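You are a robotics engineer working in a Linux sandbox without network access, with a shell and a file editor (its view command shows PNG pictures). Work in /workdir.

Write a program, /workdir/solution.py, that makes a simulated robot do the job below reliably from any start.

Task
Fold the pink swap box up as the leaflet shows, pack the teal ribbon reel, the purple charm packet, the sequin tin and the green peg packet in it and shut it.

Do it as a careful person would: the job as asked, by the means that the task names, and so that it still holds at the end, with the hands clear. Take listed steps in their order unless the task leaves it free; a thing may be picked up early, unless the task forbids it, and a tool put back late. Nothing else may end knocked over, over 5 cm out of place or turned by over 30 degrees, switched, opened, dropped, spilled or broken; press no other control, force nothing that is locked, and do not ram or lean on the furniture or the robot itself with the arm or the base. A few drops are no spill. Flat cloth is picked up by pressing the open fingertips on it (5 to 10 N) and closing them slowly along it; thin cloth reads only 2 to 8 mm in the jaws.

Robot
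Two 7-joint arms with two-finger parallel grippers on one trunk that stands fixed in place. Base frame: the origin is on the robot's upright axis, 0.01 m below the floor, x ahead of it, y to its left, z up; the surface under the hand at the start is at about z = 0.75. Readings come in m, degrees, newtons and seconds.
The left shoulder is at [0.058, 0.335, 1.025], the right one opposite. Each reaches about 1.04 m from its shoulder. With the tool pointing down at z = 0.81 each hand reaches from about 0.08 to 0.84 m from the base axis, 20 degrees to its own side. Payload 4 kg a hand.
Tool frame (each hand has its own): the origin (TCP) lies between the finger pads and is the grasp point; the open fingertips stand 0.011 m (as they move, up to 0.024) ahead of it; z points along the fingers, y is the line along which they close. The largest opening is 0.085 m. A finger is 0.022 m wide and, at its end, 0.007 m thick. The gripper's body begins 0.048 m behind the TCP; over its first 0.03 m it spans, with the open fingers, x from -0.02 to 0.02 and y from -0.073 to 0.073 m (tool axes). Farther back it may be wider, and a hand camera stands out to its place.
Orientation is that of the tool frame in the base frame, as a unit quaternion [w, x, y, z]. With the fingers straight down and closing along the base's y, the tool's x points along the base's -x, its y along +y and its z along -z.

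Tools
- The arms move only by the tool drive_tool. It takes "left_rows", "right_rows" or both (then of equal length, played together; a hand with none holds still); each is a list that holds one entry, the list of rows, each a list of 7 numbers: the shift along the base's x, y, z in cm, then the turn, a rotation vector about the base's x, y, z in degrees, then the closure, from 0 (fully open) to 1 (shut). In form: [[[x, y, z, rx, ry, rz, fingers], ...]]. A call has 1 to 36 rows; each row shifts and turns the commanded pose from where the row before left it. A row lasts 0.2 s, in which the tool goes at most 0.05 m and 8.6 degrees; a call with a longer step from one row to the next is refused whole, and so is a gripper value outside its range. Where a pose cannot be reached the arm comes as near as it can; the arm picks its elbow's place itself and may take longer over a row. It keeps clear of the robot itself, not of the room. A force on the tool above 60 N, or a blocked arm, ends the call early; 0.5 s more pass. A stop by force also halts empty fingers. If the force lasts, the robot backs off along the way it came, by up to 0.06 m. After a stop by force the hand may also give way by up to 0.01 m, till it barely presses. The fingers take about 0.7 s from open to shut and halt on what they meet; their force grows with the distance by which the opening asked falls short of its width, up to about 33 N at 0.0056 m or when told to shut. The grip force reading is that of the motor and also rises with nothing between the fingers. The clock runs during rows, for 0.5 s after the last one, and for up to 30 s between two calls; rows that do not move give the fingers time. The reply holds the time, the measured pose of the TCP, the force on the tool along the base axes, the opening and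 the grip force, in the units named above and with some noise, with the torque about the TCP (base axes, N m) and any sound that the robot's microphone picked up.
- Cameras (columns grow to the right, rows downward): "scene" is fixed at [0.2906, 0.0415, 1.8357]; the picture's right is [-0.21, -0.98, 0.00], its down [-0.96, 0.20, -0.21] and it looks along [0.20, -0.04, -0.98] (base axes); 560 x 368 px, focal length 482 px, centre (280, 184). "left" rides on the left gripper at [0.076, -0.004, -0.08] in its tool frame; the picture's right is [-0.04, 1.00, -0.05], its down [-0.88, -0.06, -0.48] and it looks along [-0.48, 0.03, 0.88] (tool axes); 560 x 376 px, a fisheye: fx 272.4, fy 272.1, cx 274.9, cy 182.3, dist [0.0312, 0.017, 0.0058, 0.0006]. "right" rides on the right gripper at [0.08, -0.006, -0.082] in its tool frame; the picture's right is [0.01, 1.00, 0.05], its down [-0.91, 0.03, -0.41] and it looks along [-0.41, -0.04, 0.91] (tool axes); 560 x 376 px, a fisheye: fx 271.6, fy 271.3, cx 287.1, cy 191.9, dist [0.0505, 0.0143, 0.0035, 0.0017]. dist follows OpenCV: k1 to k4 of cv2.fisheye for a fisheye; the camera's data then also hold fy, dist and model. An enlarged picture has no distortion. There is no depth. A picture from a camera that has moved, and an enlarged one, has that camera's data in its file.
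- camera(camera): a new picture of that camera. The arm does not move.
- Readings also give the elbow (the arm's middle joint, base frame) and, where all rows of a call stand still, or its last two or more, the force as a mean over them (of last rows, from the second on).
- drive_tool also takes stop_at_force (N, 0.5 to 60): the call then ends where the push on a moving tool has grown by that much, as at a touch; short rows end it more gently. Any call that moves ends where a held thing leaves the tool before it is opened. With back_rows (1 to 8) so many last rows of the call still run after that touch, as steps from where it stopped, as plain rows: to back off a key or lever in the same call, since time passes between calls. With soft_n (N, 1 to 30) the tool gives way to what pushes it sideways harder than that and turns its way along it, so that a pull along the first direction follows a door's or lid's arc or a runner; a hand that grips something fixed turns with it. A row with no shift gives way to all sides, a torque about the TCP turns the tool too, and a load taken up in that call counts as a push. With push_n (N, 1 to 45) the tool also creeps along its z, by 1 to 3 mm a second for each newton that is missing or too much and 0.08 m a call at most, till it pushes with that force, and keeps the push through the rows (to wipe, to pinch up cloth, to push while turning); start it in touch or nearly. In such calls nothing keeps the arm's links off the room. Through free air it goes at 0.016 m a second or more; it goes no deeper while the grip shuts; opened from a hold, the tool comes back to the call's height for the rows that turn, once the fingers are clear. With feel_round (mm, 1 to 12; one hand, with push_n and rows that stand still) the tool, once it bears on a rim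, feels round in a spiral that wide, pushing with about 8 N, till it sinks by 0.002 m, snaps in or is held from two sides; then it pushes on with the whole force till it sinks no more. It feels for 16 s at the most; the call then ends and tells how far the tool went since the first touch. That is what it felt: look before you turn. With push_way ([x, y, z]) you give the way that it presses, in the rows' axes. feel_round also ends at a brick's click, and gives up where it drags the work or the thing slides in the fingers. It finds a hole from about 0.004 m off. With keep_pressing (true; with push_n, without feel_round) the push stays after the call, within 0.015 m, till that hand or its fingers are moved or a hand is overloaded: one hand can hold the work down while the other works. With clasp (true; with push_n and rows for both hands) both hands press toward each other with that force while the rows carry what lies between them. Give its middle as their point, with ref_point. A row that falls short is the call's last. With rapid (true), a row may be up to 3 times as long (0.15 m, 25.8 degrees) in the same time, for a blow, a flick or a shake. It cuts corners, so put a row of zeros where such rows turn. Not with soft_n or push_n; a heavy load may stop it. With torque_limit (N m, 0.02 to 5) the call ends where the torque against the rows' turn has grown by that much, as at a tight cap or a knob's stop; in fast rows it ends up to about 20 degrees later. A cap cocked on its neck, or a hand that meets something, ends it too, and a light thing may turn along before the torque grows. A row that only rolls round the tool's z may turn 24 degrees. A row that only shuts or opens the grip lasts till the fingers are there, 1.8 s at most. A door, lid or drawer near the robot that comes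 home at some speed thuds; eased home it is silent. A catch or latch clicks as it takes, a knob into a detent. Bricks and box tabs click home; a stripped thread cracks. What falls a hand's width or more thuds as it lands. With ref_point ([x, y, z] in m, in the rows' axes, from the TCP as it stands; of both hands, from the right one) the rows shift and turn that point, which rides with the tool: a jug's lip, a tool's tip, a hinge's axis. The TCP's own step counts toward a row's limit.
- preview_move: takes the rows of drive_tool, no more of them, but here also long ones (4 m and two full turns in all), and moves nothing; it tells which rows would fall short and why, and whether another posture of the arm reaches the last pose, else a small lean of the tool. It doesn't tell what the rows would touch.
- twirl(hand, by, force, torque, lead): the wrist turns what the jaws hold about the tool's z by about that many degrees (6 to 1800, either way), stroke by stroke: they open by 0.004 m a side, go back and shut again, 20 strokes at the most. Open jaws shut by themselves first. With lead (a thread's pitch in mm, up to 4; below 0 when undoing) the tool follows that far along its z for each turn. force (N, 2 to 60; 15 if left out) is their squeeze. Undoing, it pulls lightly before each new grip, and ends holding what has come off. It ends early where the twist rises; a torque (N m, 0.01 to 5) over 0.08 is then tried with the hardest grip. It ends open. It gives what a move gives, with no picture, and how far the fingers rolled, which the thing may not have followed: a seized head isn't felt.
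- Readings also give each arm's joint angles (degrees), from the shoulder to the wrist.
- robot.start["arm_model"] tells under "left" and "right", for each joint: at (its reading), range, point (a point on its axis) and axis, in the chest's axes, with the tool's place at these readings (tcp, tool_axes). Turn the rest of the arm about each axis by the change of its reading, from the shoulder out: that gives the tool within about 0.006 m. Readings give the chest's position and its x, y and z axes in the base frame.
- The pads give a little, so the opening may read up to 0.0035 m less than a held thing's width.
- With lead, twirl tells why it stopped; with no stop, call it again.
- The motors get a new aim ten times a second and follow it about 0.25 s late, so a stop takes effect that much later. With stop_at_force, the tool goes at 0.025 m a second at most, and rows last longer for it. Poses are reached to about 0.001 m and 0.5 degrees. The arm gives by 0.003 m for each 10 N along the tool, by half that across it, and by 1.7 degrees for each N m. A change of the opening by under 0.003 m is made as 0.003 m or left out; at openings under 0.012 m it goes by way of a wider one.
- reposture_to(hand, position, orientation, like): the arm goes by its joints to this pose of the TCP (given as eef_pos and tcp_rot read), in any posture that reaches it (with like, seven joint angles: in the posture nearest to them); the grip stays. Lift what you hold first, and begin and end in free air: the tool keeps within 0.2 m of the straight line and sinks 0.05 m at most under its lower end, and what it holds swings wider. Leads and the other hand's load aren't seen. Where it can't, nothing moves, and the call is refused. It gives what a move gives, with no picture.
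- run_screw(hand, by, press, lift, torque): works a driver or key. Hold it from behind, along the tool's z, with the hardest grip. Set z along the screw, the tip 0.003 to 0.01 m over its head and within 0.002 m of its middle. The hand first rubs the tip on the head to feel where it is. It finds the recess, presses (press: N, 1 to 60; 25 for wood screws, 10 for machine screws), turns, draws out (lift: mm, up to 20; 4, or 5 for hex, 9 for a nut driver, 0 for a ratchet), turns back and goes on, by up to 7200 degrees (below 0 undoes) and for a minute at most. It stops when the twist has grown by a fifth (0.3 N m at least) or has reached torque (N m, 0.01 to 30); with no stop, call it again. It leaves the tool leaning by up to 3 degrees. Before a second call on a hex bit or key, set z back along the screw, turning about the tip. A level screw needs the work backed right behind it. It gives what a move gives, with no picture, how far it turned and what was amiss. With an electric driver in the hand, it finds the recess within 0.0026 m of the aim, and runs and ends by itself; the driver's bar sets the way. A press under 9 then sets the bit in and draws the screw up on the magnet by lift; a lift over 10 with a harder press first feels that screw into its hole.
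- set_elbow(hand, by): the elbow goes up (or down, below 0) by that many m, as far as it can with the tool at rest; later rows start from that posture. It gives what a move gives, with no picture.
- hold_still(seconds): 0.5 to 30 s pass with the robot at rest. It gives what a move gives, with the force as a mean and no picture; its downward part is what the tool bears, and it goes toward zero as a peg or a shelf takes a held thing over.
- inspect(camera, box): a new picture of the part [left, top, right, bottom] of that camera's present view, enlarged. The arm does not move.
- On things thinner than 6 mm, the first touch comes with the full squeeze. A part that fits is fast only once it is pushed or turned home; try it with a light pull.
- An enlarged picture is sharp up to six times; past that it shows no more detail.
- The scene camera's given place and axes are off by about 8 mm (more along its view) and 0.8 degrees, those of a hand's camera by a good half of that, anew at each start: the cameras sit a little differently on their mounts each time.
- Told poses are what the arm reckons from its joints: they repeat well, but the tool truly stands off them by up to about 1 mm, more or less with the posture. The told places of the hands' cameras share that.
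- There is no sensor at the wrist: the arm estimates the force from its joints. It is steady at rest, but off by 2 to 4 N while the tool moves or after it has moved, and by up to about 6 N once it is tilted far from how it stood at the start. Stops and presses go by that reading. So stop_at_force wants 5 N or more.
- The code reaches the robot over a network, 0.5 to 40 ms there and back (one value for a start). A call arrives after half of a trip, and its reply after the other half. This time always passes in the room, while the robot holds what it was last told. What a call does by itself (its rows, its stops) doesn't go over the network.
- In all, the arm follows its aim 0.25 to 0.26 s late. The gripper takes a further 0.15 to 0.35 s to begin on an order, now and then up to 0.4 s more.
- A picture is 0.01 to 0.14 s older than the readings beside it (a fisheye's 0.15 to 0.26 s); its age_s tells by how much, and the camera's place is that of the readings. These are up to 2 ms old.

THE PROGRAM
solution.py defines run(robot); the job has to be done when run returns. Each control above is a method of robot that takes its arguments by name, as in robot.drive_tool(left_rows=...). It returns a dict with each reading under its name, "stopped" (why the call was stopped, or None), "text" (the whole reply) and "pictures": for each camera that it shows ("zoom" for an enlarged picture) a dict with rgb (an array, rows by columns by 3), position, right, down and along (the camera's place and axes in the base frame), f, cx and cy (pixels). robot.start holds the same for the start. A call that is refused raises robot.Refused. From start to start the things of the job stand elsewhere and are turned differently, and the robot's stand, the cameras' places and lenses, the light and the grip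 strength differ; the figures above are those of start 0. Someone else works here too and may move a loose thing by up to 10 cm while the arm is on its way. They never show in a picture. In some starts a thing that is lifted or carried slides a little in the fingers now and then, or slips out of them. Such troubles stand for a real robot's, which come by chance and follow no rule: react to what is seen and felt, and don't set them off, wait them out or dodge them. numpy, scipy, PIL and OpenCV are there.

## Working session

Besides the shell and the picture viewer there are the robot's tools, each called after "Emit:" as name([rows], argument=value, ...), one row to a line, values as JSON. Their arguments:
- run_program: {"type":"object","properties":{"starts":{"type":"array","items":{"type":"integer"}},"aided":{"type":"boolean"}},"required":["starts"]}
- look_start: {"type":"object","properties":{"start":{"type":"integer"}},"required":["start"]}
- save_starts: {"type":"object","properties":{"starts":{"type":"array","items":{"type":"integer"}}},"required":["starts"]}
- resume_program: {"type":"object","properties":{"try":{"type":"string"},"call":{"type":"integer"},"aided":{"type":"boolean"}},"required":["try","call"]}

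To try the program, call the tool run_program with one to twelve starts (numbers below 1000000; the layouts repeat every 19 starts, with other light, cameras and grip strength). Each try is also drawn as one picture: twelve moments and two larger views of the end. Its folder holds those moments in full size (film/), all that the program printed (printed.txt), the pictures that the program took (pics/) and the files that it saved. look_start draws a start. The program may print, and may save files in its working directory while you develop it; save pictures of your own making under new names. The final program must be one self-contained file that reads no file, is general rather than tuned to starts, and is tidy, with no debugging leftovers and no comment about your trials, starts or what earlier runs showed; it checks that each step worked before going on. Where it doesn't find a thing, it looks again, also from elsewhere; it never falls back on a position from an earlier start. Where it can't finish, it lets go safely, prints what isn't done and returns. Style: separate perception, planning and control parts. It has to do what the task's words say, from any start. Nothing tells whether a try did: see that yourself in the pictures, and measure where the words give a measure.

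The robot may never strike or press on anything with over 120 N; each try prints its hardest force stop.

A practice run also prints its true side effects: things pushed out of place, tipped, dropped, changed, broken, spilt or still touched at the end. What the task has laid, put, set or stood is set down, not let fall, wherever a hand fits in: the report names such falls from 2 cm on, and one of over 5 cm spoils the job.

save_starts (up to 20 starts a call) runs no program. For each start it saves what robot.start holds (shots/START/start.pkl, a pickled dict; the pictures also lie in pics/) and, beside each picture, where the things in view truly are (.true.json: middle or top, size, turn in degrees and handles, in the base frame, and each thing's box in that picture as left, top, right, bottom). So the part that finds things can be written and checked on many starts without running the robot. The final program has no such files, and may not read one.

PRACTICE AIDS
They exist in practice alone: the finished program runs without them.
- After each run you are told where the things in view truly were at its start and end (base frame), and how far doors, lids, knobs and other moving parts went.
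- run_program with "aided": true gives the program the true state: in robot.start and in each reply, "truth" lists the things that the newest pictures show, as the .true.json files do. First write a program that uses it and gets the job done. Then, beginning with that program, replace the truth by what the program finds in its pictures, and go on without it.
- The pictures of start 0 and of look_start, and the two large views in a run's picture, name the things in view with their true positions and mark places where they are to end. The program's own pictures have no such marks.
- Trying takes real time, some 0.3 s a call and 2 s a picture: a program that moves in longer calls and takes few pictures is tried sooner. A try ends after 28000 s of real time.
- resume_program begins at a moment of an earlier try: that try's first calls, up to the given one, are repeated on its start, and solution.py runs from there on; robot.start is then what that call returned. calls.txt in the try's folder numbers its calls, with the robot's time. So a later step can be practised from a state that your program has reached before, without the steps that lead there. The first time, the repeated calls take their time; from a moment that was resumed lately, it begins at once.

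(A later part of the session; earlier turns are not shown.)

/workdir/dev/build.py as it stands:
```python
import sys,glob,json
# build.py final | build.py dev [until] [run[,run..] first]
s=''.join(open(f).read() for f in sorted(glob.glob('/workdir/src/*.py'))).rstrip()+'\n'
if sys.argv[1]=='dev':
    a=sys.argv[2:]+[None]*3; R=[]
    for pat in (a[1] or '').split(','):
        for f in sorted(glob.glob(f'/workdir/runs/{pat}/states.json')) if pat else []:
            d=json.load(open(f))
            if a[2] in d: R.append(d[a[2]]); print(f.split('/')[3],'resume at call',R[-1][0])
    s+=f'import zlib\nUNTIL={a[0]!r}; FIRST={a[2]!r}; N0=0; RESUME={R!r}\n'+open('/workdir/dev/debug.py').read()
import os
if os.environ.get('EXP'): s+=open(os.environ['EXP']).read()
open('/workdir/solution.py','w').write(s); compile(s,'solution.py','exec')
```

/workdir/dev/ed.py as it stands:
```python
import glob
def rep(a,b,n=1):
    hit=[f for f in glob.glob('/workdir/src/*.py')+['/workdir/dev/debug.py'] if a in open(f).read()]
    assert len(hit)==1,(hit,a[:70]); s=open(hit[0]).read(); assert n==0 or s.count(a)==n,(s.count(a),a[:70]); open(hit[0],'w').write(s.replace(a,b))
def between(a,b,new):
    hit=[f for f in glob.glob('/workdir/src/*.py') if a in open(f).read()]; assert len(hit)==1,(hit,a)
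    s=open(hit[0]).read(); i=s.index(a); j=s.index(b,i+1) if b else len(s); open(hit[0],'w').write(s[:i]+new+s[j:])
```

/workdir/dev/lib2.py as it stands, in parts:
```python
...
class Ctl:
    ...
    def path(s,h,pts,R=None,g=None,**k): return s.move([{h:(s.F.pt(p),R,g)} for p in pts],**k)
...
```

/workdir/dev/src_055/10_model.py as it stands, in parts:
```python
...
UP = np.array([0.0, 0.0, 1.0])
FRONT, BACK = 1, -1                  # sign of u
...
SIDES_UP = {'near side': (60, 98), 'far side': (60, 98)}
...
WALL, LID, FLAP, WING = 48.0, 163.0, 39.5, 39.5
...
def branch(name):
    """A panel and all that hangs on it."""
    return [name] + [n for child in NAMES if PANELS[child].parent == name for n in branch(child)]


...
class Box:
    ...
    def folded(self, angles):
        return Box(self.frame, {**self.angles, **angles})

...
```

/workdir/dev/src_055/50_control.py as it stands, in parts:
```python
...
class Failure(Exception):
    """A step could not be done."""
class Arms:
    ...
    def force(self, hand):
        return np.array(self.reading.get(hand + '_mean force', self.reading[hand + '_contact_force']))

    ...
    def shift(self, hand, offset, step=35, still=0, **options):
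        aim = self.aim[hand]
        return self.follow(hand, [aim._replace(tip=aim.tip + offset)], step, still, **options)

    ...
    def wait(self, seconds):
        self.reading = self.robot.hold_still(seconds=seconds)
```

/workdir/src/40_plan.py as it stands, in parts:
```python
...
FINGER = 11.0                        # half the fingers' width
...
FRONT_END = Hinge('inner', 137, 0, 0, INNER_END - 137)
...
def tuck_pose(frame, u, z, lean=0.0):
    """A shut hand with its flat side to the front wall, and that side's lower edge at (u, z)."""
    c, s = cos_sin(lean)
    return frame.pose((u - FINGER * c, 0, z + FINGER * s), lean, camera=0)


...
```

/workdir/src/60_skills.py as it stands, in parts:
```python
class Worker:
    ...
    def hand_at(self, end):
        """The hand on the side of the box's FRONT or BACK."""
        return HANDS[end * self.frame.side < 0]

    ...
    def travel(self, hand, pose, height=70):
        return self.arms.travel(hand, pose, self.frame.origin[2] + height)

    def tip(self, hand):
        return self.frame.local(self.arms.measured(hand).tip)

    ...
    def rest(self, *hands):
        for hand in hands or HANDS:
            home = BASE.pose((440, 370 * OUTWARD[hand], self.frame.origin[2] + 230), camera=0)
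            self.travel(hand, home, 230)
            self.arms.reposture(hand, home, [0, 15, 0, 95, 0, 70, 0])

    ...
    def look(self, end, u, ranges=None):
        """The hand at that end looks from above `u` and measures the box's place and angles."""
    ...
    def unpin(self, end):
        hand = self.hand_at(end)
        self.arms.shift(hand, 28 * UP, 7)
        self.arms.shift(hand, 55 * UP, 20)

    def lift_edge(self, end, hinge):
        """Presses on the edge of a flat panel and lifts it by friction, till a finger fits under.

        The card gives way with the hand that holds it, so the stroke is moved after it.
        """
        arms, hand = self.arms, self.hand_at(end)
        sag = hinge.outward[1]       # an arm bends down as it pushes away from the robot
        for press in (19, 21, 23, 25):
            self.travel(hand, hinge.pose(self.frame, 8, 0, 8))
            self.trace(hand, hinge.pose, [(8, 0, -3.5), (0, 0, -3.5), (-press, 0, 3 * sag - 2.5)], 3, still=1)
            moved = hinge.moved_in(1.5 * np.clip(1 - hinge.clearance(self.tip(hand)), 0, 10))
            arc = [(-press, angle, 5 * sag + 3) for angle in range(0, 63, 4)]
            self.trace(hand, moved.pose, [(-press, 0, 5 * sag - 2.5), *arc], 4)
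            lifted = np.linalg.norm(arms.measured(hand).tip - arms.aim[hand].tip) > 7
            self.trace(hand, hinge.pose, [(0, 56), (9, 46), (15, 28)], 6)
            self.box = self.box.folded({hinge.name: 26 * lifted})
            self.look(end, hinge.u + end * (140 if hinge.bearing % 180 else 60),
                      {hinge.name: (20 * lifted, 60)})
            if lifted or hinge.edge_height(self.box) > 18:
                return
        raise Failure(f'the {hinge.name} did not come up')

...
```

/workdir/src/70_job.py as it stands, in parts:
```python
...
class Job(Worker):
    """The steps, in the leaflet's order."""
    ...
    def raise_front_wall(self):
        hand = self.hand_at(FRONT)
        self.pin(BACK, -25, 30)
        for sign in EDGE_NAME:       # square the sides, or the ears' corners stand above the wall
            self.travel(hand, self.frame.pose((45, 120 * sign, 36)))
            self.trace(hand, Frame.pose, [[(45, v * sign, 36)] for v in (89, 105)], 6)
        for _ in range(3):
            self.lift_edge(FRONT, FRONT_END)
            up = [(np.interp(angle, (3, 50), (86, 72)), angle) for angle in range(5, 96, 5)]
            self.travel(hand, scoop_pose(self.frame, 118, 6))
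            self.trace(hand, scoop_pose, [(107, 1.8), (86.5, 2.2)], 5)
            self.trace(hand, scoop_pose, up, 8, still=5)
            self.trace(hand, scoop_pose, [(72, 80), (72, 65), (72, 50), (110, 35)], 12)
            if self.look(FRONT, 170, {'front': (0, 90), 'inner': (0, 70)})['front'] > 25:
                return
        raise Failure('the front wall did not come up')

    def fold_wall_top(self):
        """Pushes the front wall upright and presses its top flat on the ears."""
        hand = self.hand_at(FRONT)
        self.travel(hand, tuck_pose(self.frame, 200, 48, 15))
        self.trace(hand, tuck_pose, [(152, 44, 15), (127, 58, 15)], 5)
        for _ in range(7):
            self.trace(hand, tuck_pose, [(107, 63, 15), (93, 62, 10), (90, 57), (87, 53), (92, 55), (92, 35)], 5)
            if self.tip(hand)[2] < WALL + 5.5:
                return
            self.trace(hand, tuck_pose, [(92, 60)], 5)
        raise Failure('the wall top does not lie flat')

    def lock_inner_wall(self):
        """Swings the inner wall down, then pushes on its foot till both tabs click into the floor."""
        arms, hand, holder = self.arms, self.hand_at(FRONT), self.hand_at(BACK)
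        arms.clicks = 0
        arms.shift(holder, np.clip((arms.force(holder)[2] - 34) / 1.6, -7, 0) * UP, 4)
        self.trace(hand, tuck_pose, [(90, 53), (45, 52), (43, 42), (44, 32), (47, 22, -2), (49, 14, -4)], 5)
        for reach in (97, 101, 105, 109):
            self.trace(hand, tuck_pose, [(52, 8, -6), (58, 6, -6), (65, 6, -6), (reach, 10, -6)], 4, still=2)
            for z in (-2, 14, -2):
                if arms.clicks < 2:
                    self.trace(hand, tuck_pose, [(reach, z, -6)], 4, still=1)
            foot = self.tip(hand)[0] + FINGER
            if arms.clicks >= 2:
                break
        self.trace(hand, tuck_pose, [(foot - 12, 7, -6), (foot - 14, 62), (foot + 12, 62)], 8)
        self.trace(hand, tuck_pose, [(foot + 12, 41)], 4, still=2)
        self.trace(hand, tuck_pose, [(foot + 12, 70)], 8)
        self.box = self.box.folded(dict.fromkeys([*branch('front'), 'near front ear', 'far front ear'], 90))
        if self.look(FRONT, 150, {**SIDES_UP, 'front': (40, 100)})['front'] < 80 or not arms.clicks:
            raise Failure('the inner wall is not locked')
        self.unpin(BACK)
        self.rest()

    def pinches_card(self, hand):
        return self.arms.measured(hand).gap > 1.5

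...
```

```bash
cd /workdir; cat > /tmp/e.py <<'E'
import sys; sys.path.insert(0,'dev')
from ed import *
rep("def lift_edge(self, end, hinge):","def lift_edge(self, end, hinge, sweep=60):")
rep("for angle in range(0, 63, 4)]","for angle in np.linspace(0, sweep, 16)]")
rep("[(0, 56), (9, 46), (15, 28)]","[(0, sweep - 4), (9, sweep - 14), (15, 28)]")
rep("self.lift_edge(FRONT, FRONT_END)","self.lift_edge(FRONT, FRONT_END, 46)")
between('    def fold_wall_top(self):','    def pinches_card','''    def fold_wall_top(self, approach=((200, 48), (152, 44), (127, 58))):
        """Pushes the front wall upright and presses its top flat on the ears."""
        hand = self.hand_at(FRONT)
        self.travel(hand, tuck_pose(self.frame, *approach[0], 15), 100)
        self.trace(hand, tuck_pose, [(u, z, 15) for u, z in approach[1:]], 5)
        for attempt in range(7):
            self.trace(hand, tuck_pose, [
                (107, 63, 15), (93, 62, 10), (90, 57), (87, 53), (92, 55), (92, 35 - attempt)], 5)
            if self.tip(hand)[2] < WALL + 4.2 + 0.3 * attempt:
                return
            self.trace(hand, tuck_pose, [(92, 60)], 5)
        raise Failure('the wall top does not lie flat')

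    def tuck_inner_wall(self):
        """Swings the inner wall down, then pushes on its foot till both tabs click into the floor."""
        arms, hand = self.arms, self.hand_at(FRONT)
        self.trace(hand, tuck_pose, [(90, 53), (62, 51), (52, 42), (48, 32), (48, 22, -2), (50, 14, -4)], 5)
        for reach in (97, 101, 105, 109):
            self.trace(hand, tuck_pose, [(53, 8, -6), (58, 6, -6), (65, 6, -6), (reach, 10, -6)], 4, still=2)
            for z in (-2, 14, -2):
                if arms.clicks < 2:
                    self.trace(hand, tuck_pose, [(reach, z, -6)], 4, still=1)
            foot = self.tip(hand)[0] + FINGER
            if arms.clicks >= 2 or foot > reach - 1:
                break
        self.trace(hand, tuck_pose, [(foot - 12, 7, -6), (foot - 14, 62), (foot + 12, 62)], 8)
        self.trace(hand, tuck_pose, [(foot + 12, 41)], 4, still=2)
        self.trace(hand, tuck_pose, [(foot + 12, 70)], 8)

    def lock_inner_wall(self):
        arms, holder = self.arms, self.hand_at(BACK)
        arms.shift(holder, np.clip((arms.force(holder)[2] - 34) / 1.6, -7, 0) * UP, 4)
        arms.clicks = 0
        for clicks in (2, 2, 1, 1):
            self.tuck_inner_wall()
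            self.box = self.box.folded(dict.fromkeys([*branch('front'), 'near front ear', 'far front ear'], 90))
            if self.look(FRONT, 150, {**SIDES_UP, 'front': (10, 100)})['front'] < 80:
                arms.clicks = 0
            if arms.clicks >= clicks:
                self.unpin(BACK)
                return self.rest()
            self.fold_wall_top(((190, 22), (140, 22), (122, 34), (106, 42)))
        raise Failure('the inner wall is not locked')

''')
E
python3 /tmp/e.py && cat > dev/x3.py <<'E'

_tr=Job.trace
def trace(self,hand,mk,rows,step,**o):
    if rows[0]==(90,53):
        if OLD and not hasattr(self,'once'):
            self.once=1; rows=[(90, 53), (45, 52), (43, 42), (44, 32), (47, 22, -2), (49, 14, -4)]
        else:
            for r in rows[:-1]: _tr(self,hand,mk,[r],step,**o)
            rows=rows[-1:]
    return _tr(self,hand,mk,rows,step,**o)
Job.trace=trace
_run=run
def run(robot):
    global OLD
    OLD=abs(robot.start['time_s']-json.loads(T5))<.3; _run(robot)
E
echo "T5='$(grep '== fold_wall_top' runs/059_start5/printed.txt | cut -d' ' -f5)'" >> dev/x3.py; python3 dev/build.py dev x && timeout 500 python3 dev/smoke.py 1 | tail -3; EXP=dev/x3.py python3 dev/build.py dev raise_back_wall '059_*' fold_wall_top
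```

```text
0 ok
059_start11 resume at call 174
059_start4 resume at call 174
059_start5 resume at call 190
059_start6 resume at call 189
059_start7 resume at call 190
059_start8 resume at call 177
059_start9 resume at call 174
```

Emit:
resume_program(try="059_start5", call=190, aided=true)

```text
start 5: the program ran to its end; ended at 607 s after 86 calls; force stops 1, the hardest at 63 N; side effects: none; picture: runs/060_start5/film.png
truly, at the start (base frame, m): pink swap box middle [0.493, 0.102, 0.733], turned -159.0 degrees; teal ribbon reel middle [0.634, 0.286, 0.741], turned 174.0 degrees; pink swap box inside top [0.494, 0.1, 0.734], turned -159.0 degrees; purple charm packet middle [0.834, 0.324, 0.74], turned -97.0 degrees; sequin tin middle [0.363, -0.269, 0.741], turned 164.0 degrees; green peg packet middle [0.373, -0.128, 0.74], turned 5.0 degrees; pink swap box right lid wing middle [0.482, -0.137, 0.733], turned to 0.0 degrees (shut 90.0, open 0.0); pink swap box lid flap middle [0.606, -0.195, 0.733], turned to 0.0 degrees (shut 90.0, open 0.0); pink swap box lid middle [0.57, -0.1, 0.733], turned to 0.0 degrees (shut 90.0, open 0.0); pink swap box inner wall middle [0.434, 0.256, 0.733], turned to 0.0 degrees (shut 90.0, open 0.0); pink swap box wall top middle [0.444, 0.231, 0.733], turned to -0.0 degrees (shut 90.0, open 0.0); pink swap box front wall middle [0.453, 0.205, 0.733], turned to -0.0 degrees (shut 90.0, open 0.0); pink swap box left front ear middle [0.551, 0.244, 0.733], turned to -0.0 degrees (shut 90.0, open 0.0); pink swap box right back ear middle [0.434, -0.039, 0.733], turned to 0.0 degrees (shut 90.0, open 0.0); pink swap box right front ear middle [0.354, 0.169, 0.733], turned to -0.0 degrees (shut 90.0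, open 0.0); pink swap box back wall middle [0.533, -0.002, 0.733], turned to -0.0 degrees (shut 90.0, open 0.0)
truly, at the end (base frame, m): pink swap box middle [0.461, 0.019, 0.733], turned -178.0 degrees; teal ribbon reel middle [0.498, 0.448, 0.741], turned 179.0 degrees; pink swap box inside top [0.461, 0.018, 0.734], turned -178.0 degrees; purple charm packet middle [0.834, 0.324, 0.74], turned -97.0 degrees; sequin tin middle [0.342, -0.453, 0.741], turned 152.0 degrees; green peg packet middle [0.46, -0.452, 0.74], turned 0.0 degrees; pink swap box lid flap middle [0.473, -0.298, 0.733], turned to 0.0 degrees (shut 90.0, open 0.0); pink swap box inner wall middle [0.456, 0.136, 0.787], turned to 33.1 degrees (shut 90.0, open 0.0); pink swap box lid middle [0.469, -0.197, 0.733], turned to 0.0 degrees (shut 90.0, open 0.0); pink swap box right lid wing middle [0.374, -0.204, 0.733], turned to 0.0 degrees (shut 90.0, open 0.0); pink swap box wall top middle [0.456, 0.147, 0.762], turned to 50.4 degrees (shut 90.0, open 0.0); pink swap box left lid wing middle [0.565, -0.196, 0.733], turned to 0.0 degrees (shut 90.0, open 0.0); pink swap box front wall middle [0.457, 0.126, 0.746], turned to 32.9 degrees (shut 90.0, open 0.0); pink swap box right front ear middle [0.406, 0.101, 0.756], turned to 88.2 degrees (shut 90.0, open 0.0); pink swap box left front ear middle [0.51, 0.106, 0.757], turned to 86.7 degrees (shut 90.0, open 0.0); pink swap box back wall middle [0.465, -0.091, 0.733], turned to -0.0 degrees (shut 90.0, open 0.0)
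truly, parts that move: pink swap box right lid wing turns from 90 (shut) to 0 (open) degrees: 0 at the start, 0 to 0 on the way, 0 at the end; pink swap box lid flap turns from 90 (shut) to 0 (open) degrees: 0 at the start, 0 to 0 on the way, 0 at the end; pink swap box lid turns from 90 (shut) to 0 (open) degrees: 0 at the start, -0.1 to 0 on the way, 0 at the end; pink swap box inner wall turns from 90 (shut) to 0 (open) degrees: 0 at the start, 0 to 62.4 on the way, 33.1 at the end; pink swap box wall top turns from 90 (shut) to 0 (open) degrees: -0 at the start, -0.1 to 93.9 on the way, 50.4 at the end; pink swap box front wall turns from 90 (shut) to 0 (open) degrees: -0 at the start, -0.1 to 90.5 on the way, 32.9 at the end; pink swap box left front ear turns from 90 (shut) to 0 (open) degrees: -0 at the start, -68.2 to 149.5 on the way, 86.7 at the end; pink swap box right back ear turns from 90 (shut) to 0 (open) degrees: 0 at the start, -64.7 to 159.8 on the way, 85.5 at the end
```

Emit:
resume_program(try="059_start7", call=190, aided=true)

```text
start 7: the program ran to its end; ended at 679 s after 116 calls; force stops 0; side effects: none; picture: runs/061_start7/film.png
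truly, at the start (base frame, m): pink swap box middle [0.518, -0.134, 0.737], turned -175.0 degrees; teal ribbon reel middle [0.554, -0.576, 0.745], turned -37.0 degrees; pink swap box inside top [0.519, -0.136, 0.738], turned -175.0 degrees; purple charm packet middle [0.684, 0.081, 0.744], turned -19.0 degrees; sequin tin middle [0.46, -0.522, 0.745], turned 178.0 degrees; green peg packet middle [0.573, 0.115, 0.745], turned 162.0 degrees; pink swap box inner wall middle [0.504, 0.031, 0.737], turned to 0.0 degrees (shut 90.0, open 0.0); pink swap box wall top middle [0.506, 0.004, 0.737], turned to -0.0 degrees (shut 90.0, open 0.0); pink swap box front wall middle [0.509, -0.024, 0.737], turned to -0.0 degrees (shut 90.0, open 0.0); pink swap box right front ear middle [0.403, -0.031, 0.737], turned to -0.0 degrees (shut 90.0, open 0.0); pink swap box left front ear middle [0.614, -0.013, 0.737], turned to -0.0 degrees (shut 90.0, open 0.0); pink swap box lid flap middle [0.546, -0.45, 0.737], turned to 0.0 degrees (shut 90.0, open 0.0); pink swap box right side middle [0.413, -0.143, 0.737], turned to 0.0 degrees (shut 90.0, open 0.0); pink swap box right lid wing middle [0.442, -0.361, 0.737], turned to 0.0 degrees (shut 90.0, open 0.0); pink swap box lid middle [0.537, -0.349, 0.737], turned to 0.0 degrees (shut 90.0, open 0.0); pink swap box left side middle [0.624, -0.125, 0.737], turned to 0.0 degrees (shut 90.0, open 0.0)
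truly, at the end (base frame, m): pink swap box middle [0.52, 0.036, 0.737], turned -176.0 degrees; teal ribbon reel middle [0.554, -0.576, 0.745], turned -37.0 degrees; pink swap box inside top [0.52, 0.034, 0.738], turned -176.0 degrees; purple charm packet middle [0.696, 0.376, 0.744], turned 0.0 degrees; sequin tin middle [0.384, -0.6, 0.745], turned -154.0 degrees; green peg packet middle [0.576, 0.4, 0.745], turned -180.0 degrees; pink swap box lid flap middle [0.542, -0.281, 0.737], turned to 0.0 degrees (shut 90.0, open 0.0); pink swap box inner wall middle [0.512, 0.149, 0.784], turned to 58.5 degrees (shut 90.0, open 0.0); pink swap box right lid wing middle [0.44, -0.19, 0.737], turned to 0.0 degrees (shut 90.0, open 0.0); pink swap box wall top middle [0.511, 0.165, 0.764], turned to 45.3 degrees (shut 90.0, open 0.0); pink swap box lid middle [0.535, -0.18, 0.737], turned to -0.0 degrees (shut 90.0, open 0.0); pink swap box front wall middle [0.512, 0.143, 0.749], turned to 29.7 degrees (shut 90.0, open 0.0); pink swap box right front ear middle [0.462, 0.116, 0.761], turned to 87.8 degrees (shut 90.0, open 0.0); pink swap box left front ear middle [0.567, 0.126, 0.762], turned to 82.5 degrees (shut 90.0, open 0.0); pink swap box left lid wing middle [0.63, -0.176, 0.737], turned to 0.0 degrees (shut 90.0, open 0.0); pink swap box right back ear middle [0.471, -0.053, 0.761], turned to 85.5 degrees (shut 90.0, open 0.0)
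truly, parts that move: pink swap box inner wall turns from 90 (shut) to 0 (open) degrees: 0 at the start, 0 to 104 on the way, 58.5 at the end; pink swap box wall top turns from 90 (shut) to 0 (open) degrees: -0 at the start, -0 to 87.3 on the way, 45.3 at the end; pink swap box front wall turns from 90 (shut) to 0 (open) degrees: -0 at the start, -0 to 90.5 on the way, 29.7 at the end; pink swap box right front ear turns from 90 (shut) to 0 (open) degrees: -0 at the start, -66.7 to 160.2 on the way, 87.8 at the end; pink swap box left front ear turns from 90 (shut) to 0 (open) degrees: -0 at the start, -50.1 to 152.4 on the way, 82.5 at the end; pink swap box lid flap turns from 90 (shut) to 0 (open) degrees: 0 at the start, 0 to 0 on the way, 0 at the end; pink swap box right side turns from 90 (shut) to 0 (open) degrees: 0 at the start, 0 to 157.1 on the way, 89.4 at the end; pink swap box right lid wing turns from 90 (shut) to 0 (open) degrees: 0 at the start, 0 to 0 on the way, 0 at the end
```

```bash
cd /workdir && for s in 060_start5 061_start7; do echo $s; grep -v '^$' runs/$s/printed.txt | grep -v -E '^[0-9]+ (rest|look|unpin) ' | cut -c1-130 | head -42; done
```

```text
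060_start5
== fold_wall_top 190 t 414.2
191 fold_wall l 189,1,99 e -1,1,-1 F 1,-2,0  [0 0 0 y0] NBE=86 FBE=85 NS=92 FS=86 inner=29 NFE=88 FFE=80 front=36
192 fold_wall l 190,1,50 e 0,1,-1 F 3,-1,0  [0 0 0 y0] 
193 trace l 116,1,60 e -1,1,-1 F 3,-1,0  [0 0 0 y0] FS=84 FFE=86 front=69 top=2
194 trace l 76,0,50 e -5,0,15 F 2,6,31  [0 0 0 y0] FS=89 NFE=90 FFE=89 front=87 top=94
== lock_inner_wall 194 t 426.9
195 lock_inne r -28,-1,4 e -1,-6,19 F -8,0,35  [0 0 0 y0] 
196 trace l 37,1,13 e -1,1,-1 F 2,-1,0  [0 0 0 y0] NFE=88 FFE=87 front=49 top=49
197 trace l 85,1,8 e -1,1,-1 F -2,0,1  [1 0 0 y0] FFE=85 front=35
198 trace l 87,1,4 e 1,1,7 F 5,2,17  [1 0 0 y0] FFE=80 front=11
199 trace l 85,1,12 e -1,1,-1 F 1,1,0  [1 0 0 y0] front=27
200 trace l 85,1,4 e -1,1,7 F 4,1,20  [1 0 0 y0] front=13
201 trace l 97,2,61 e -1,2,-1 F 2,0,0  [1 0 0 y0] front=26
202 trace l 97,1,40 e 0,1,-1 F 1,-1,0  [1 0 0 y0] 
203 trace l 97,1,69 e 0,1,-1 F 1,-2,0  [1 0 0 y0] 
205 LOOK fit 0.49 [-1 0 0 y0] moved 1 NS 92/92 FS 89/88 front 26/26
206 fold_wall l 179,1,99 e -1,1,-1 F 0,-1,0  [-1 0 0 y0] 
207 fold_wall l 179,2,24 e 0,2,-1 F 3,-1,1  [-1 0 0 y0] 
208 trace l 98,2,43 e 3,2,-2 F 9,1,-3  [0 0 0 y0] FS=85 NFE=90 FFE=93 front=90
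209 trace l 80,1,50 e -1,1,15 F 5,8,35  [0 0 0 y0] FS=90 inner=42 FFE=88 front=63 top=75
210 trace l 79,2,52 e 0,2,-1 F 2,0,2  [0 0 0 y0] 
211 trace l 51,2,51 e 0,2,0 F 2,0,3  [0 0 0 y0] inner=39 front=71 top=73
212 trace l 42,0,44 e 1,0,2 F 4,2,8  [0 0 0 y0] inner=52 FFE=90 front=73 top=66
213 trace l 37,1,31 e 0,1,-1 F 1,-1,0  [0 0 0 y0] FS=92 inner=30 NFE=88 FFE=88 front=44 top=49
214 trace l 37,1,20 e 0,1,-1 F 1,-1,-1  [0 0 0 y0] 
215 trace l 39,1,12 e 0,1,-1 F 1,0,0  [0 0 0 y0] 
216 trace l 86,1,8 e 0,1,-1 F 0,-1,1  [0 0 0 y0] front=29
217 trace l 88,1,4 e 2,1,7 F 4,4,19  [0 0 0 y0] front=10
218 trace l 87,2,11 e 1,2,-2 F 1,-1,0  [0 0 0 y0] front=26
219 trace l 86,2,4 e 0,2,7 F 4,3,19  [0 0 0 y0] front=11
220 trace l 99,1,60 e 1,1,-2 F 0,1,1  [0 0 0 y0] FFE=86 front=26
221 trace l 99,2,39 e 1,2,-2 F 1,0,0  [0 0 0 y0] 
222 trace l 99,1,68 e 1,1,-2 F 1,-3,-2  [0 0 0 y0] 
225 LOOK fit 0.53 [-1 0 0 y0] moved 1 NS 92/92 FS 92/91 front 26/26
226 fold_wall l 180,0,100 e 1,0,0 F 1,0,-1  [-1 0 0 y0] 
227 fold_wall l 180,0,25 e 1,0,0 F 2,-2,1  [-1 0 0 y0] 
228 trace l 98,0,45 e 2,0,0 F 6,0,-2  [-1 0 0 y0] FS=90 NFE=90 FFE=90 front=90
229 trace l 81,0,50 e 0,0,15 F 4,7,31  [-1 0 0 y0] inner=50 front=60 top=69
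230 trace l 80,0,53 e 1,0,0 F 2,0,1  [-1 0 0 y0] inner=44 FFE=88 top=71
231 trace l 52,1,51 e 1,1,0 F 3,-2,1  [-1 0 0 y0] inner=41 front=69
232 trace l 43,-1,45 e 2,-1,3 F 4,0,8  [-1 0 0 y0] inner=50 FFE=90 front=72 top=68
233 trace l 37,-1,38 e 0,-1,6 F 1,0,5  [-1 0 0 y0] FS=92 inner=62 FFE=96 front=77 top=60
061_start7
== fold_wall_top 190 t 417.5
191 fold_wall l 188,0,100 e -1,0,0 F 0,0,2  [-1 -1 0 y-1] FBE=85 NBE=86 FS=85 NS=92 inner=27 NFE=88 FFE=82 front=37
192 fold_wall l 188,0,51 e -1,0,0 F 1,1,3  [-1 -1 0 y-1] 
193 trace l 115,1,61 e -1,1,1 F 4,0,-1  [-1 -1 0 y-1] FFE=86 front=69 top=2
194 trace l 74,-1,53 e -7,-1,18 F -1,7,31  [-1 -1 0 y-1] inner=34 NFE=90 FFE=95 front=90 top=69
195 trace l 80,0,61 e -1,0,1 F 2,0,2  [-1 -1 0 y-1] FFE=89 front=84 top=47
196 trace l 80,0,50 e -1,0,16 F 7,7,30  [-1 -1 0 y-1] FS=90 inner=24 front=71 top=87
== lock_inner_wall 196 t 435.8
197 lock_inne r -27,-4,3 e -2,-7,22 F -7,5,33  [-1 -1 0 y-1] 
198 trace l 77,1,53 e -2,1,0 F 3,0,2  [-1 -1 0 y-1] inner=34 front=74 top=71
199 trace l 49,1,52 e -2,1,1 F 3,1,4  [0 -1 0 y-1] inner=36 front=82 top=66
200 trace l 39,0,43 e -2,0,1 F 3,1,2  [0 -1 0 y-1] inner=40 front=86 top=72
201 trace l 36,1,32 e -1,1,0 F 3,0,2  [0 -1 0 y-1] inner=44 front=84 top=79
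202 trace l 34,1,22 e -3,1,0 F -2,-1,1  [0 -1 0 y-1] inner=48
203 trace l 37,1,15 e -2,1,1 F -2,0,5  [0 -1 0 y0] inner=57 top=75
204 trace l 70,4,4 e -16,4,-5 F -23,0,-5  [23 2 0 y0] inner=99 front=86 top=47
205 trace l 70,4,3 e -16,4,6 F -18,7,10  [23 2 0 y0] 
206 trace l 71,4,6 e -16,4,-7 F -22,0,-9  [23 2 2 y0 t1] inner=103 top=44
207 trace l 71,4,3 e -15,4,6 F -17,6,9  [23 2 0 y0] 
208 trace l 88,1,8 e -2,1,0 F 0,0,0  [15 0 0 y0] inner=58 NFE=88 FFE=87 front=44
209 trace l 88,1,3 e -2,1,6 F 3,6,14  [15 0 0 y0] 
210 trace l 88,1,12 e -2,1,0 F 1,-1,-2  [14 0 0 y0] 
211 trace l 88,0,3 e -2,0,6 F 5,4,13  [14 0 0 y0] 
212 trace l 91,1,10 e -3,1,1 F -1,3,1  [14 0 0 y0] front=42
213 trace l 91,1,4 e -3,1,7 F 1,3,13  [14 0 0 y0] 
214 trace l 92,0,14 e -2,0,1 F 2,-2,-1  [14 0 0 y0] inner=56
215 trace l 92,1,3 e -3,1,7 F 3,3,12  [14 0 0 y0] 
216 trace l 96,1,9 e -2,1,0 F 0,-1,0  [14 0 0 y0] front=39 top=42
217 trace l 96,0,4 e -2,0,7 F 3,3,13  [14 0 0 y0] FFE=83 front=20
218 trace l 96,1,13 e -2,1,0 F 3,1,0  [14 0 0 y0] FS=88 front=36
219 trace l 96,0,4 e -2,0,7 F 2,3,15  [14 0 0 y0] front=21
220 trace l 107,0,62 e -1,0,0 F 0,1,1  [14 0 0 y0] inner=53 front=31 top=39
221 trace l 106,1,41 e -2,1,0 F 0,1,1  [14 0 0 y0] 
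222 trace l 106,1,70 e -2,1,0 F 1,-1,0  [14 0 0 y0] inner=51 front=33
224 LOOK fit 0.47 [1 1 0 y0] moved 14 NS 91/92 FS 88/87 front 33/35
225 fold_wall l 178,0,100 e -1,0,0 F 0,0,-1  [1 1 0 y0] 
226 fold_wall l 178,1,25 e -1,1,0 F 0,-1,1  [1 1 0 y0] 
227 trace l 98,0,42 e 3,0,-3 F 8,1,-3  [1 1 0 y0] FS=85 NFE=91 FFE=92 front=90
228 trace l 78,0,51 e -3,0,16 F 5,7,30  [0 1 0 y0] FS=90 inner=82 front=53 top=41
229 trace l 78,1,52 e -1,1,-1 F 2,-1,0  [0 1 0 y0] inner=74 NFE=88 FFE=87 front=51 top=48
230 trace l 49,1,50 e -2,1,-1 F 3,1,2  [0 1 0 y0] inner=59 front=48 top=46
231 trace l 39,1,41 e -2,1,-1 F 3,1,2  [0 1 0 y0] 
```

```bash
cd /workdir; cat > /tmp/e.py <<'E'
import sys; sys.path.insert(0,'dev')
from ed import *
rep('''    def fold_wall_top(self, approach=((200, 48), (152, 44), (127, 58))):''','''    def fold_wall_top(self):''')
rep('''        self.travel(hand, tuck_pose(self.frame, *approach[0], 15), 100)
        self.trace(hand, tuck_pose, [(u, z, 15) for u, z in approach[1:]], 5)
''','''        self.travel(hand, tuck_pose(self.frame, 200, 48, 15))
        self.trace(hand, tuck_pose, [(152, 44, 15), (127, 58, 15)], 5)
''')
rep('''        """Swings the inner wall down, then pushes on its foot till both tabs click into the floor."""
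        arms, hand = self.arms, self.hand_at(FRONT)
        self.trace(hand, tuck_pose, [(90, 53), (62, 51), (52, 42), (48, 32), (48, 22, -2), (50, 14, -4)], 5)
        for reach in (97, 101, 105, 109):
            self.trace(hand, tuck_pose, [(53, 8, -6), (58, 6, -6), (65, 6, -6), (reach, 10, -6)], 4, still=2)
''','''        """Strokes from the wall top down the inner wall, then pushes its foot till the tabs click."""
        arms, hand = self.arms, self.hand_at(FRONT)
        self.trace(hand, tuck_pose, [(82, 40)], 4)
        arms.wait(8)
        self.trace(hand, tuck_pose, [(76, 46), (71, 42), (68, 33, -2), (66, 22, -4), (67, 12, -6)], 4)
        for reach in (97, 101, 105, 109):
            self.trace(hand, tuck_pose, [(69, 6, -6), (reach, 10, -6)], 4, still=2)
''')
rep('''            self.fold_wall_top(((190, 22), (140, 22), (122, 34), (106, 42)))
''','''            self.travel(hand, tuck_pose(self.frame, 190, 22, 15))
            self.trace(hand, tuck_pose, [(140, 22, 15), (122, 34, 15), (106, 44, 15), (96, 51), (80, 51)], 5)
''')
rep("arms, holder = self.arms, self.hand_at(BACK)","arms, hand, holder = self.arms, self.hand_at(FRONT), self.hand_at(BACK)")
E
python3 /tmp/e.py && sed -i 's/rows\[0\]==(90,53)/rows[0]==(76,46)/' dev/x3.py && python3 dev/build.py dev x && timeout 500 python3 dev/smoke.py 1 | tail -3; sed -i 's/rows=\[(90, 53), (45, 52)/rows=[(90, 53), (90,80), (30,80), (45, 52)/' dev/x3.py; EXP=dev/x3.py python3 dev/build.py dev raise_back_wall '059_*' fold_wall_top >/dev/null
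```

```text
0 ok
```

Emit:
resume_program(try="059_start7", call=190, aided=true)

```text
start 7: the program ran to its end; ended at 486 s after 31 calls; force stops 0; side effects: none; picture: runs/062_start7/film.png
truly, at the start (base frame, m): pink swap box middle [0.518, -0.134, 0.737], turned -175.0 degrees; teal ribbon reel middle [0.554, -0.576, 0.745], turned -37.0 degrees; pink swap box inside top [0.519, -0.136, 0.738], turned -175.0 degrees; purple charm packet middle [0.684, 0.081, 0.744], turned -19.0 degrees; sequin tin middle [0.46, -0.522, 0.745], turned 178.0 degrees; green peg packet middle [0.573, 0.115, 0.745], turned 162.0 degrees; pink swap box inner wall middle [0.504, 0.031, 0.737], turned to 0.0 degrees (shut 90.0, open 0.0); pink swap box wall top middle [0.506, 0.004, 0.737], turned to -0.0 degrees (shut 90.0, open 0.0); pink swap box front wall middle [0.509, -0.024, 0.737], turned to -0.0 degrees (shut 90.0, open 0.0); pink swap box right front ear middle [0.403, -0.031, 0.737], turned to -0.0 degrees (shut 90.0, open 0.0); pink swap box left front ear middle [0.614, -0.013, 0.737], turned to -0.0 degrees (shut 90.0, open 0.0); pink swap box lid flap middle [0.546, -0.45, 0.737], turned to 0.0 degrees (shut 90.0, open 0.0); pink swap box right side middle [0.413, -0.143, 0.737], turned to 0.0 degrees (shut 90.0, open 0.0); pink swap box right lid wing middle [0.442, -0.361, 0.737], turned to 0.0 degrees (shut 90.0, open 0.0); pink swap box lid middle [0.537, -0.349, 0.737], turned to 0.0 degrees (shut 90.0, open 0.0); pink swap box left side middle [0.624, -0.125, 0.737], turned to 0.0 degrees (shut 90.0, open 0.0)
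truly, at the end (base frame, m): pink swap box middle [0.522, 0.042, 0.737], turned -176.0 degrees; teal ribbon reel middle [0.554, -0.576, 0.745], turned -37.0 degrees; pink swap box inside top [0.522, 0.04, 0.738], turned -176.0 degrees; purple charm packet middle [0.696, 0.376, 0.744], turned 0.0 degrees; sequin tin middle [0.384, -0.6, 0.745], turned -154.0 degrees; green peg packet middle [0.576, 0.4, 0.745], turned -180.0 degrees; pink swap box lid flap middle [0.541, -0.275, 0.737], turned to 0.0 degrees (shut 90.0, open 0.0); pink swap box right lid wing middle [0.44, -0.183, 0.737], turned to 0.0 degrees (shut 90.0, open 0.0); pink swap box wall top middle [0.517, 0.125, 0.785], turned to 88.3 degrees (shut 90.0, open 0.0); pink swap box lid middle [0.535, -0.174, 0.737], turned to -0.0 degrees (shut 90.0, open 0.0); pink swap box right front ear middle [0.465, 0.122, 0.76], turned to 89.6 degrees (shut 90.0, open 0.0); pink swap box front wall middle [0.516, 0.129, 0.761], turned to 89.4 degrees (shut 90.0, open 0.0); pink swap box inner wall middle [0.517, 0.121, 0.761], turned to 90.9 degrees (shut 90.0, open 0.0); pink swap box left front ear middle [0.569, 0.128, 0.761], turned to 89.6 degrees (shut 90.0, open 0.0); pink swap box left lid wing middle [0.631, -0.171, 0.737], turned to 0.0 degrees (shut 90.0, open 0.0); pink swap box right back ear middle [0.473, -0.047, 0.76], turned to 85.5 degrees (shut 90.0, open 0.0)
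truly, parts that move: pink swap box inner wall turns from 90 (shut) to 0 (open) degrees: 0 at the start, 0 to 109.1 on the way, 90.9 at the end; pink swap box wall top turns from 90 (shut) to 0 (open) degrees: -0 at the start, -0 to 97.6 on the way, 88.3 at the end; pink swap box front wall turns from 90 (shut) to 0 (open) degrees: -0 at the start, -0 to 90.5 on the way, 89.4 at the end; pink swap box right front ear turns from 90 (shut) to 0 (open) degrees: -0 at the start, -0 to 90 on the way, 89.6 at the end; pink swap box left front ear turns from 90 (shut) to 0 (open) degrees: -0 at the start, -0 to 103.3 on the way, 89.6 at the end; pink swap box lid flap turns from 90 (shut) to 0 (open) degrees: 0 at the start, 0 to 0 on the way, 0 at the end; pink swap box right side turns from 90 (shut) to 0 (open) degrees: 0 at the start, 0 to 91.9 on the way, 91.6 at the end; pink swap box right lid wing turns from 90 (shut) to 0 (open) degrees: 0 at the start, 0 to 0 on the way, 0 at the end
```

Emit:
resume_program(try="059_start5", call=190, aided=true)

```text
start 5: the program ran to its end; ended at 662 s after 100 calls; force stops 6, the hardest at 69 N; side effects: none; picture: runs/063_start5/film.png
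truly, at the start (base frame, m): pink swap box middle [0.493, 0.102, 0.733], turned -159.0 degrees; teal ribbon reel middle [0.634, 0.286, 0.741], turned 174.0 degrees; pink swap box inside top [0.494, 0.1, 0.734], turned -159.0 degrees; purple charm packet middle [0.834, 0.324, 0.74], turned -97.0 degrees; sequin tin middle [0.363, -0.269, 0.741], turned 164.0 degrees; green peg packet middle [0.373, -0.128, 0.74], turned 5.0 degrees; pink swap box right lid wing middle [0.482, -0.137, 0.733], turned to 0.0 degrees (shut 90.0, open 0.0); pink swap box lid flap middle [0.606, -0.195, 0.733], turned to 0.0 degrees (shut 90.0, open 0.0); pink swap box lid middle [0.57, -0.1, 0.733], turned to 0.0 degrees (shut 90.0, open 0.0); pink swap box inner wall middle [0.434, 0.256, 0.733], turned to 0.0 degrees (shut 90.0, open 0.0); pink swap box wall top middle [0.444, 0.231, 0.733], turned to -0.0 degrees (shut 90.0, open 0.0); pink swap box front wall middle [0.453, 0.205, 0.733], turned to -0.0 degrees (shut 90.0, open 0.0); pink swap box left front ear middle [0.551, 0.244, 0.733], turned to -0.0 degrees (shut 90.0, open 0.0); pink swap box right back ear middle [0.434, -0.039, 0.733], turned to 0.0 degrees (shut 90.0, open 0.0); pink swap box right front ear middle [0.354, 0.169, 0.733], turned to -0.0 degrees (shut 90.0, open 0.0); pink swap box back wall middle [0.533, -0.002, 0.733], turned to -0.0 degrees (shut 90.0, open 0.0)
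truly, at the end (base frame, m): pink swap box middle [0.467, -0.144, 0.733], turned -177.0 degrees; teal ribbon reel middle [0.498, 0.448, 0.741], turned 179.0 degrees; pink swap box inside top [0.467, -0.146, 0.734], turned -177.0 degrees; purple charm packet middle [0.834, 0.324, 0.74], turned -97.0 degrees; sequin tin middle [0.342, -0.453, 0.741], turned 152.0 degrees; green peg packet middle [0.463, -0.514, 0.74], turned 3.0 degrees; pink swap box lid middle [0.478, -0.36, 0.733], turned to 0.0 degrees (shut 90.0, open 0.0); pink swap box right lid wing middle [0.383, -0.368, 0.733], turned to 0.0 degrees (shut 90.0, open 0.0); pink swap box right back ear middle [0.417, -0.232, 0.756], turned to 85.1 degrees (shut 90.0, open 0.0); pink swap box lid flap middle [0.483, -0.461, 0.733], turned to 0.1 degrees (shut 90.0, open 0.0); pink swap box back wall middle [0.473, -0.255, 0.733], turned to -0.0 degrees (shut 90.0, open 0.0); pink swap box left back ear middle [0.527, -0.227, 0.758], turned to 84.9 degrees (shut 90.0, open 0.0); pink swap box left lid wing middle [0.573, -0.359, 0.733], turned to 0.0 degrees (shut 90.0, open 0.0); pink swap box right side middle [0.386, -0.148, 0.757], turned to 91.1 degrees (shut 90.0, open 0.0); pink swap box left side middle [0.549, -0.14, 0.757], turned to 88.5 degrees (shut 90.0, open 0.0); pink swap box right front ear middle [0.412, -0.062, 0.756], turned to 87.3 degrees (shut 90.0, open 0.0)
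truly, parts that move: pink swap box right lid wing turns from 90 (shut) to 0 (open) degrees: 0 at the start, 0 to 0 on the way, 0 at the end; pink swap box lid flap turns from 90 (shut) to 0 (open) degrees: 0 at the start, 0 to 0.1 on the way, 0.1 at the end; pink swap box lid turns from 90 (shut) to 0 (open) degrees: 0 at the start, 0 to 0 on the way, 0 at the end; pink swap box inner wall turns from 90 (shut) to 0 (open) degrees: 0 at the start, 0 to 37.3 on the way, 27 at the end; pink swap box wall top turns from 90 (shut) to 0 (open) degrees: -0 at the start, -0 to 93.4 on the way, 49.5 at the end; pink swap box front wall turns from 90 (shut) to 0 (open) degrees: -0 at the start, -0 to 92.5 on the way, 16.7 at the end; pink swap box left front ear turns from 90 (shut) to 0 (open) degrees: -0 at the start, -0 to 119.5 on the way, 79.5 at the end; pink swap box right back ear turns from 90 (shut) to 0 (open) degrees: 0 at the start, 0 to 85.7 on the way, 85.1 at the end
```

```bash
cd /workdir && for s in 062_start7 063_start5; do echo $s; grep -v '^$' runs/$s/printed.txt | grep -v -E '^[0-9]+ (rest|look|unpin) ' | cut -c1-130 | tail -n +5 | head -38; done
```

```text
062_start7
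194 trace l 74,-1,52 e -7,-1,17 F 0,8,32  [-1 -1 0 y-1] FS=87 inner=33 NFE=90 FFE=94 front=89 top=72
195 trace l 80,0,61 e -1,0,1 F 2,1,1  [-1 -1 0 y-1] FFE=89 front=82 top=49
196 trace l 80,0,50 e -1,0,16 F 4,8,31  [-1 -1 0 y-1] FS=90 inner=26 front=70 top=86
== lock_inner_wall 196 t 435.1
197 lock_inne r -26,-4,4 e -1,-7,23 F -7,5,32  [-1 -1 0 y-1] 
198 trace l 72,0,50 e 1,0,10 F 8,6,20  [-1 -1 0 y-1] FS=92 FFE=103 front=80
199 tuck_inne   [0 -1 0 y-1] 
200 trace l 64,-1,49 e -1,-1,3 F 3,-1,6  [0 -1 0 y-1] inner=36 FFE=89 front=84 top=81
201 trace l 59,0,44 e -1,0,2 F 1,1,6  [0 -1 0 y-1] inner=40 top=85
202 trace l 55,-1,36 e -2,-1,4 F 0,0,8  [0 -1 0 y-1] inner=53 front=86 top=83
203 trace l 53,0,23 e -2,0,2 F 1,0,5  [0 -1 0 y-1] front=88 top=97
204 trace l 54,0,13 e -2,0,2 F -1,1,5  [0 -1 0 y-1] inner=61
205 trace l 70,0,14 e -17,0,5 F -19,-1,5  [14 -2 0 y0] inner=67 top=94
206 trace l 69,-1,11 e -17,-1,15 F -16,4,22  [14 -2 0 y0] 
207 trace l 75,0,13 e -11,0,0 F -12,-4,-2  [15 -1 0 y0] inner=90 top=78
208 trace l 74,-1,6 e -12,-1,9 F -11,1,14  [15 -1 0 y0] 
209 trace l 82,1,8 e -8,1,-1 F -8,0,0  [15 -1 0 y0] inner=109 front=90 top=69
   > heard: click, click
210 trace l 83,0,3 e -7,0,6 F -5,3,13  [15 -1 0 y0] inner=99 top=81
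211 trace l 94,-1,62 e -1,-1,0 F 0,1,-1  [15 -1 0 y0] 
212 trace l 94,0,50 e -2,0,9 F 2,6,22  [15 -1 0 y0] inner=91 top=88
213 trace l 94,0,69 e -1,0,-1 F 1,1,-1  [15 -1 0 y0] 
215 LOOK fit 0.53 [1 1 0 y0] moved 15 NS 92/92 FS 91/91 front 85/89
END FBE=84 NBE=86 back=0 FS=91 NS=92 inner=91 NFE=90 FFE=90 front=89 top=88 flap=0 NW=0 lid=-0 FW=0
063_start5
194 trace l 76,0,50 e -5,0,15 F 2,6,31  [0 0 0 y0] FS=89 NFE=90 FFE=89 front=87 top=93
== lock_inner_wall 194 t 426.3
195 lock_inne r -28,-1,3 e -1,-6,18 F -9,0,35  [0 0 0 y0] 
196 trace l 73,0,50 e 2,0,10 F 11,4,22  [0 0 0 y0] NFE=93 FFE=91 front=91
197 tuck_inne   [0 0 0 y0] 
198 trace l 32,1,45 e -6,1,31 F 1,0,1  [1 0 0 y0] NFE=88 FFE=87 front=52 top=54
199 trace l 37,1,12 e -1,1,-1 F 0,1,0  [1 0 0 y0] 
200 trace l 84,0,9 e -2,0,0 F -1,1,0  [1 0 0 y0] front=38 top=51
201 trace l 87,0,4 e 1,0,7 F 5,4,19  [1 0 0 y0] FFE=80 front=12
202 trace l 86,1,12 e 0,1,-1 F 1,0,-1  [1 0 0 y0] front=27
203 trace l 85,0,4 e -1,0,7 F 5,5,17  [1 0 0 y0] front=13
204 trace l 97,1,61 e 0,1,-1 F 2,1,-2  [1 0 0 y0] front=26
205 trace l 97,1,41 e 0,1,0 F 2,0,1  [1 0 0 y0] 
206 trace l 96,1,69 e -1,1,-1 F 3,0,-2  [1 0 0 y0] 
208 LOOK fit 0.50 [-1 -1 0 y0] moved 2 NS 92/91 FS 89/88 front 27/26
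209 lock_inne l 179,1,69 e 0,1,-1 F 0,0,0  [-1 -1 0 y0] 
210 lock_inne l 179,1,24 e 0,1,-1 F 3,-1,0  [-1 -1 0 y0] 
211 trace l 89,0,49 e 20,0,-2 F 33,-1,1  [-8 -1 0 y-1] NS=90 FS=84 NFE=156 FFE=120 front=92
212 trace l 89,-1,48 e 18,-1,8 F 34,6,23  [-8 -1 0 y-1] 
213 tuck_inne   [-9 -2 0 y-1] FFE=116
214 trace l 87,-1,48 e 22,-1,2 F 37,1,11  [-9 -2 0 y-1] 
215 trace l 85,-2,48 e 25,-2,6 F 43,2,19  [-11 -2 0 y-1] NFE=158
216 trace l 85,-2,48 e 28,-2,15 F 45,6,40  [-12 -3 0 y-1] 
   > stopped in row 1 (left hand): the force on the tool passed its limit at 60 N (the readings are from after the stop); the comm
217 trace l 85,-4,47 e 30,-4,26 F 1,-1,2 STOP [-35 -2 0 y0] NFE=97 FFE=85 front=63
218 trace l 58,0,13 e 2,0,2 F 10,0,10  [-43 -3 0 y0] NFE=110 FFE=100 front=91
219 trace l 85,1,9 e -1,1,0 F 2,-1,1  [-43 -3 0 y0] NFE=91 FFE=84 front=60
220 trace l 86,0,1 e -1,0,4 F 6,2,12  [-42 -3 0 y0] front=62
221 trace l 84,1,12 e -2,1,-1 F 0,0,1  [-42 -3 0 y0] front=58
222 trace l 89,-1,3 e 3,-1,6 F 11,0,13  [-43 -3 0 y0] front=54 top=61
223 trace l 100,0,61 e -1,0,-1 F 2,-1,1  [-42 -2 0 y0] top=54
224 trace l 101,1,40 e -1,1,-1 F 2,-1,0  [-42 -2 0 y0] 
225 trace l 100,1,69 e -1,1,-1 F 1,0,1  [-42 -2 0 y0] 
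227 LOOK fit 0.47 [0 1 0 y0] moved 43 NS 90/90 FS 85/84 front 53/53
228 lock_inne l 179,0,69 e 0,0,-1 F 2,0,1  [0 1 0 y0] 
229 lock_inne l 179,1,24 e -1,1,-1 F 1,0,0  [0 1 0 y0] 
230 trace l 72,1,50 e 3,1,-1 F 7,0,0  [-25 0 0 y-1] NFE=102 FFE=97 front=91 top=52
231 trace l 71,0,49 e 0,0,9 F 8,3,19  [-26 0 0 y-1] 
```

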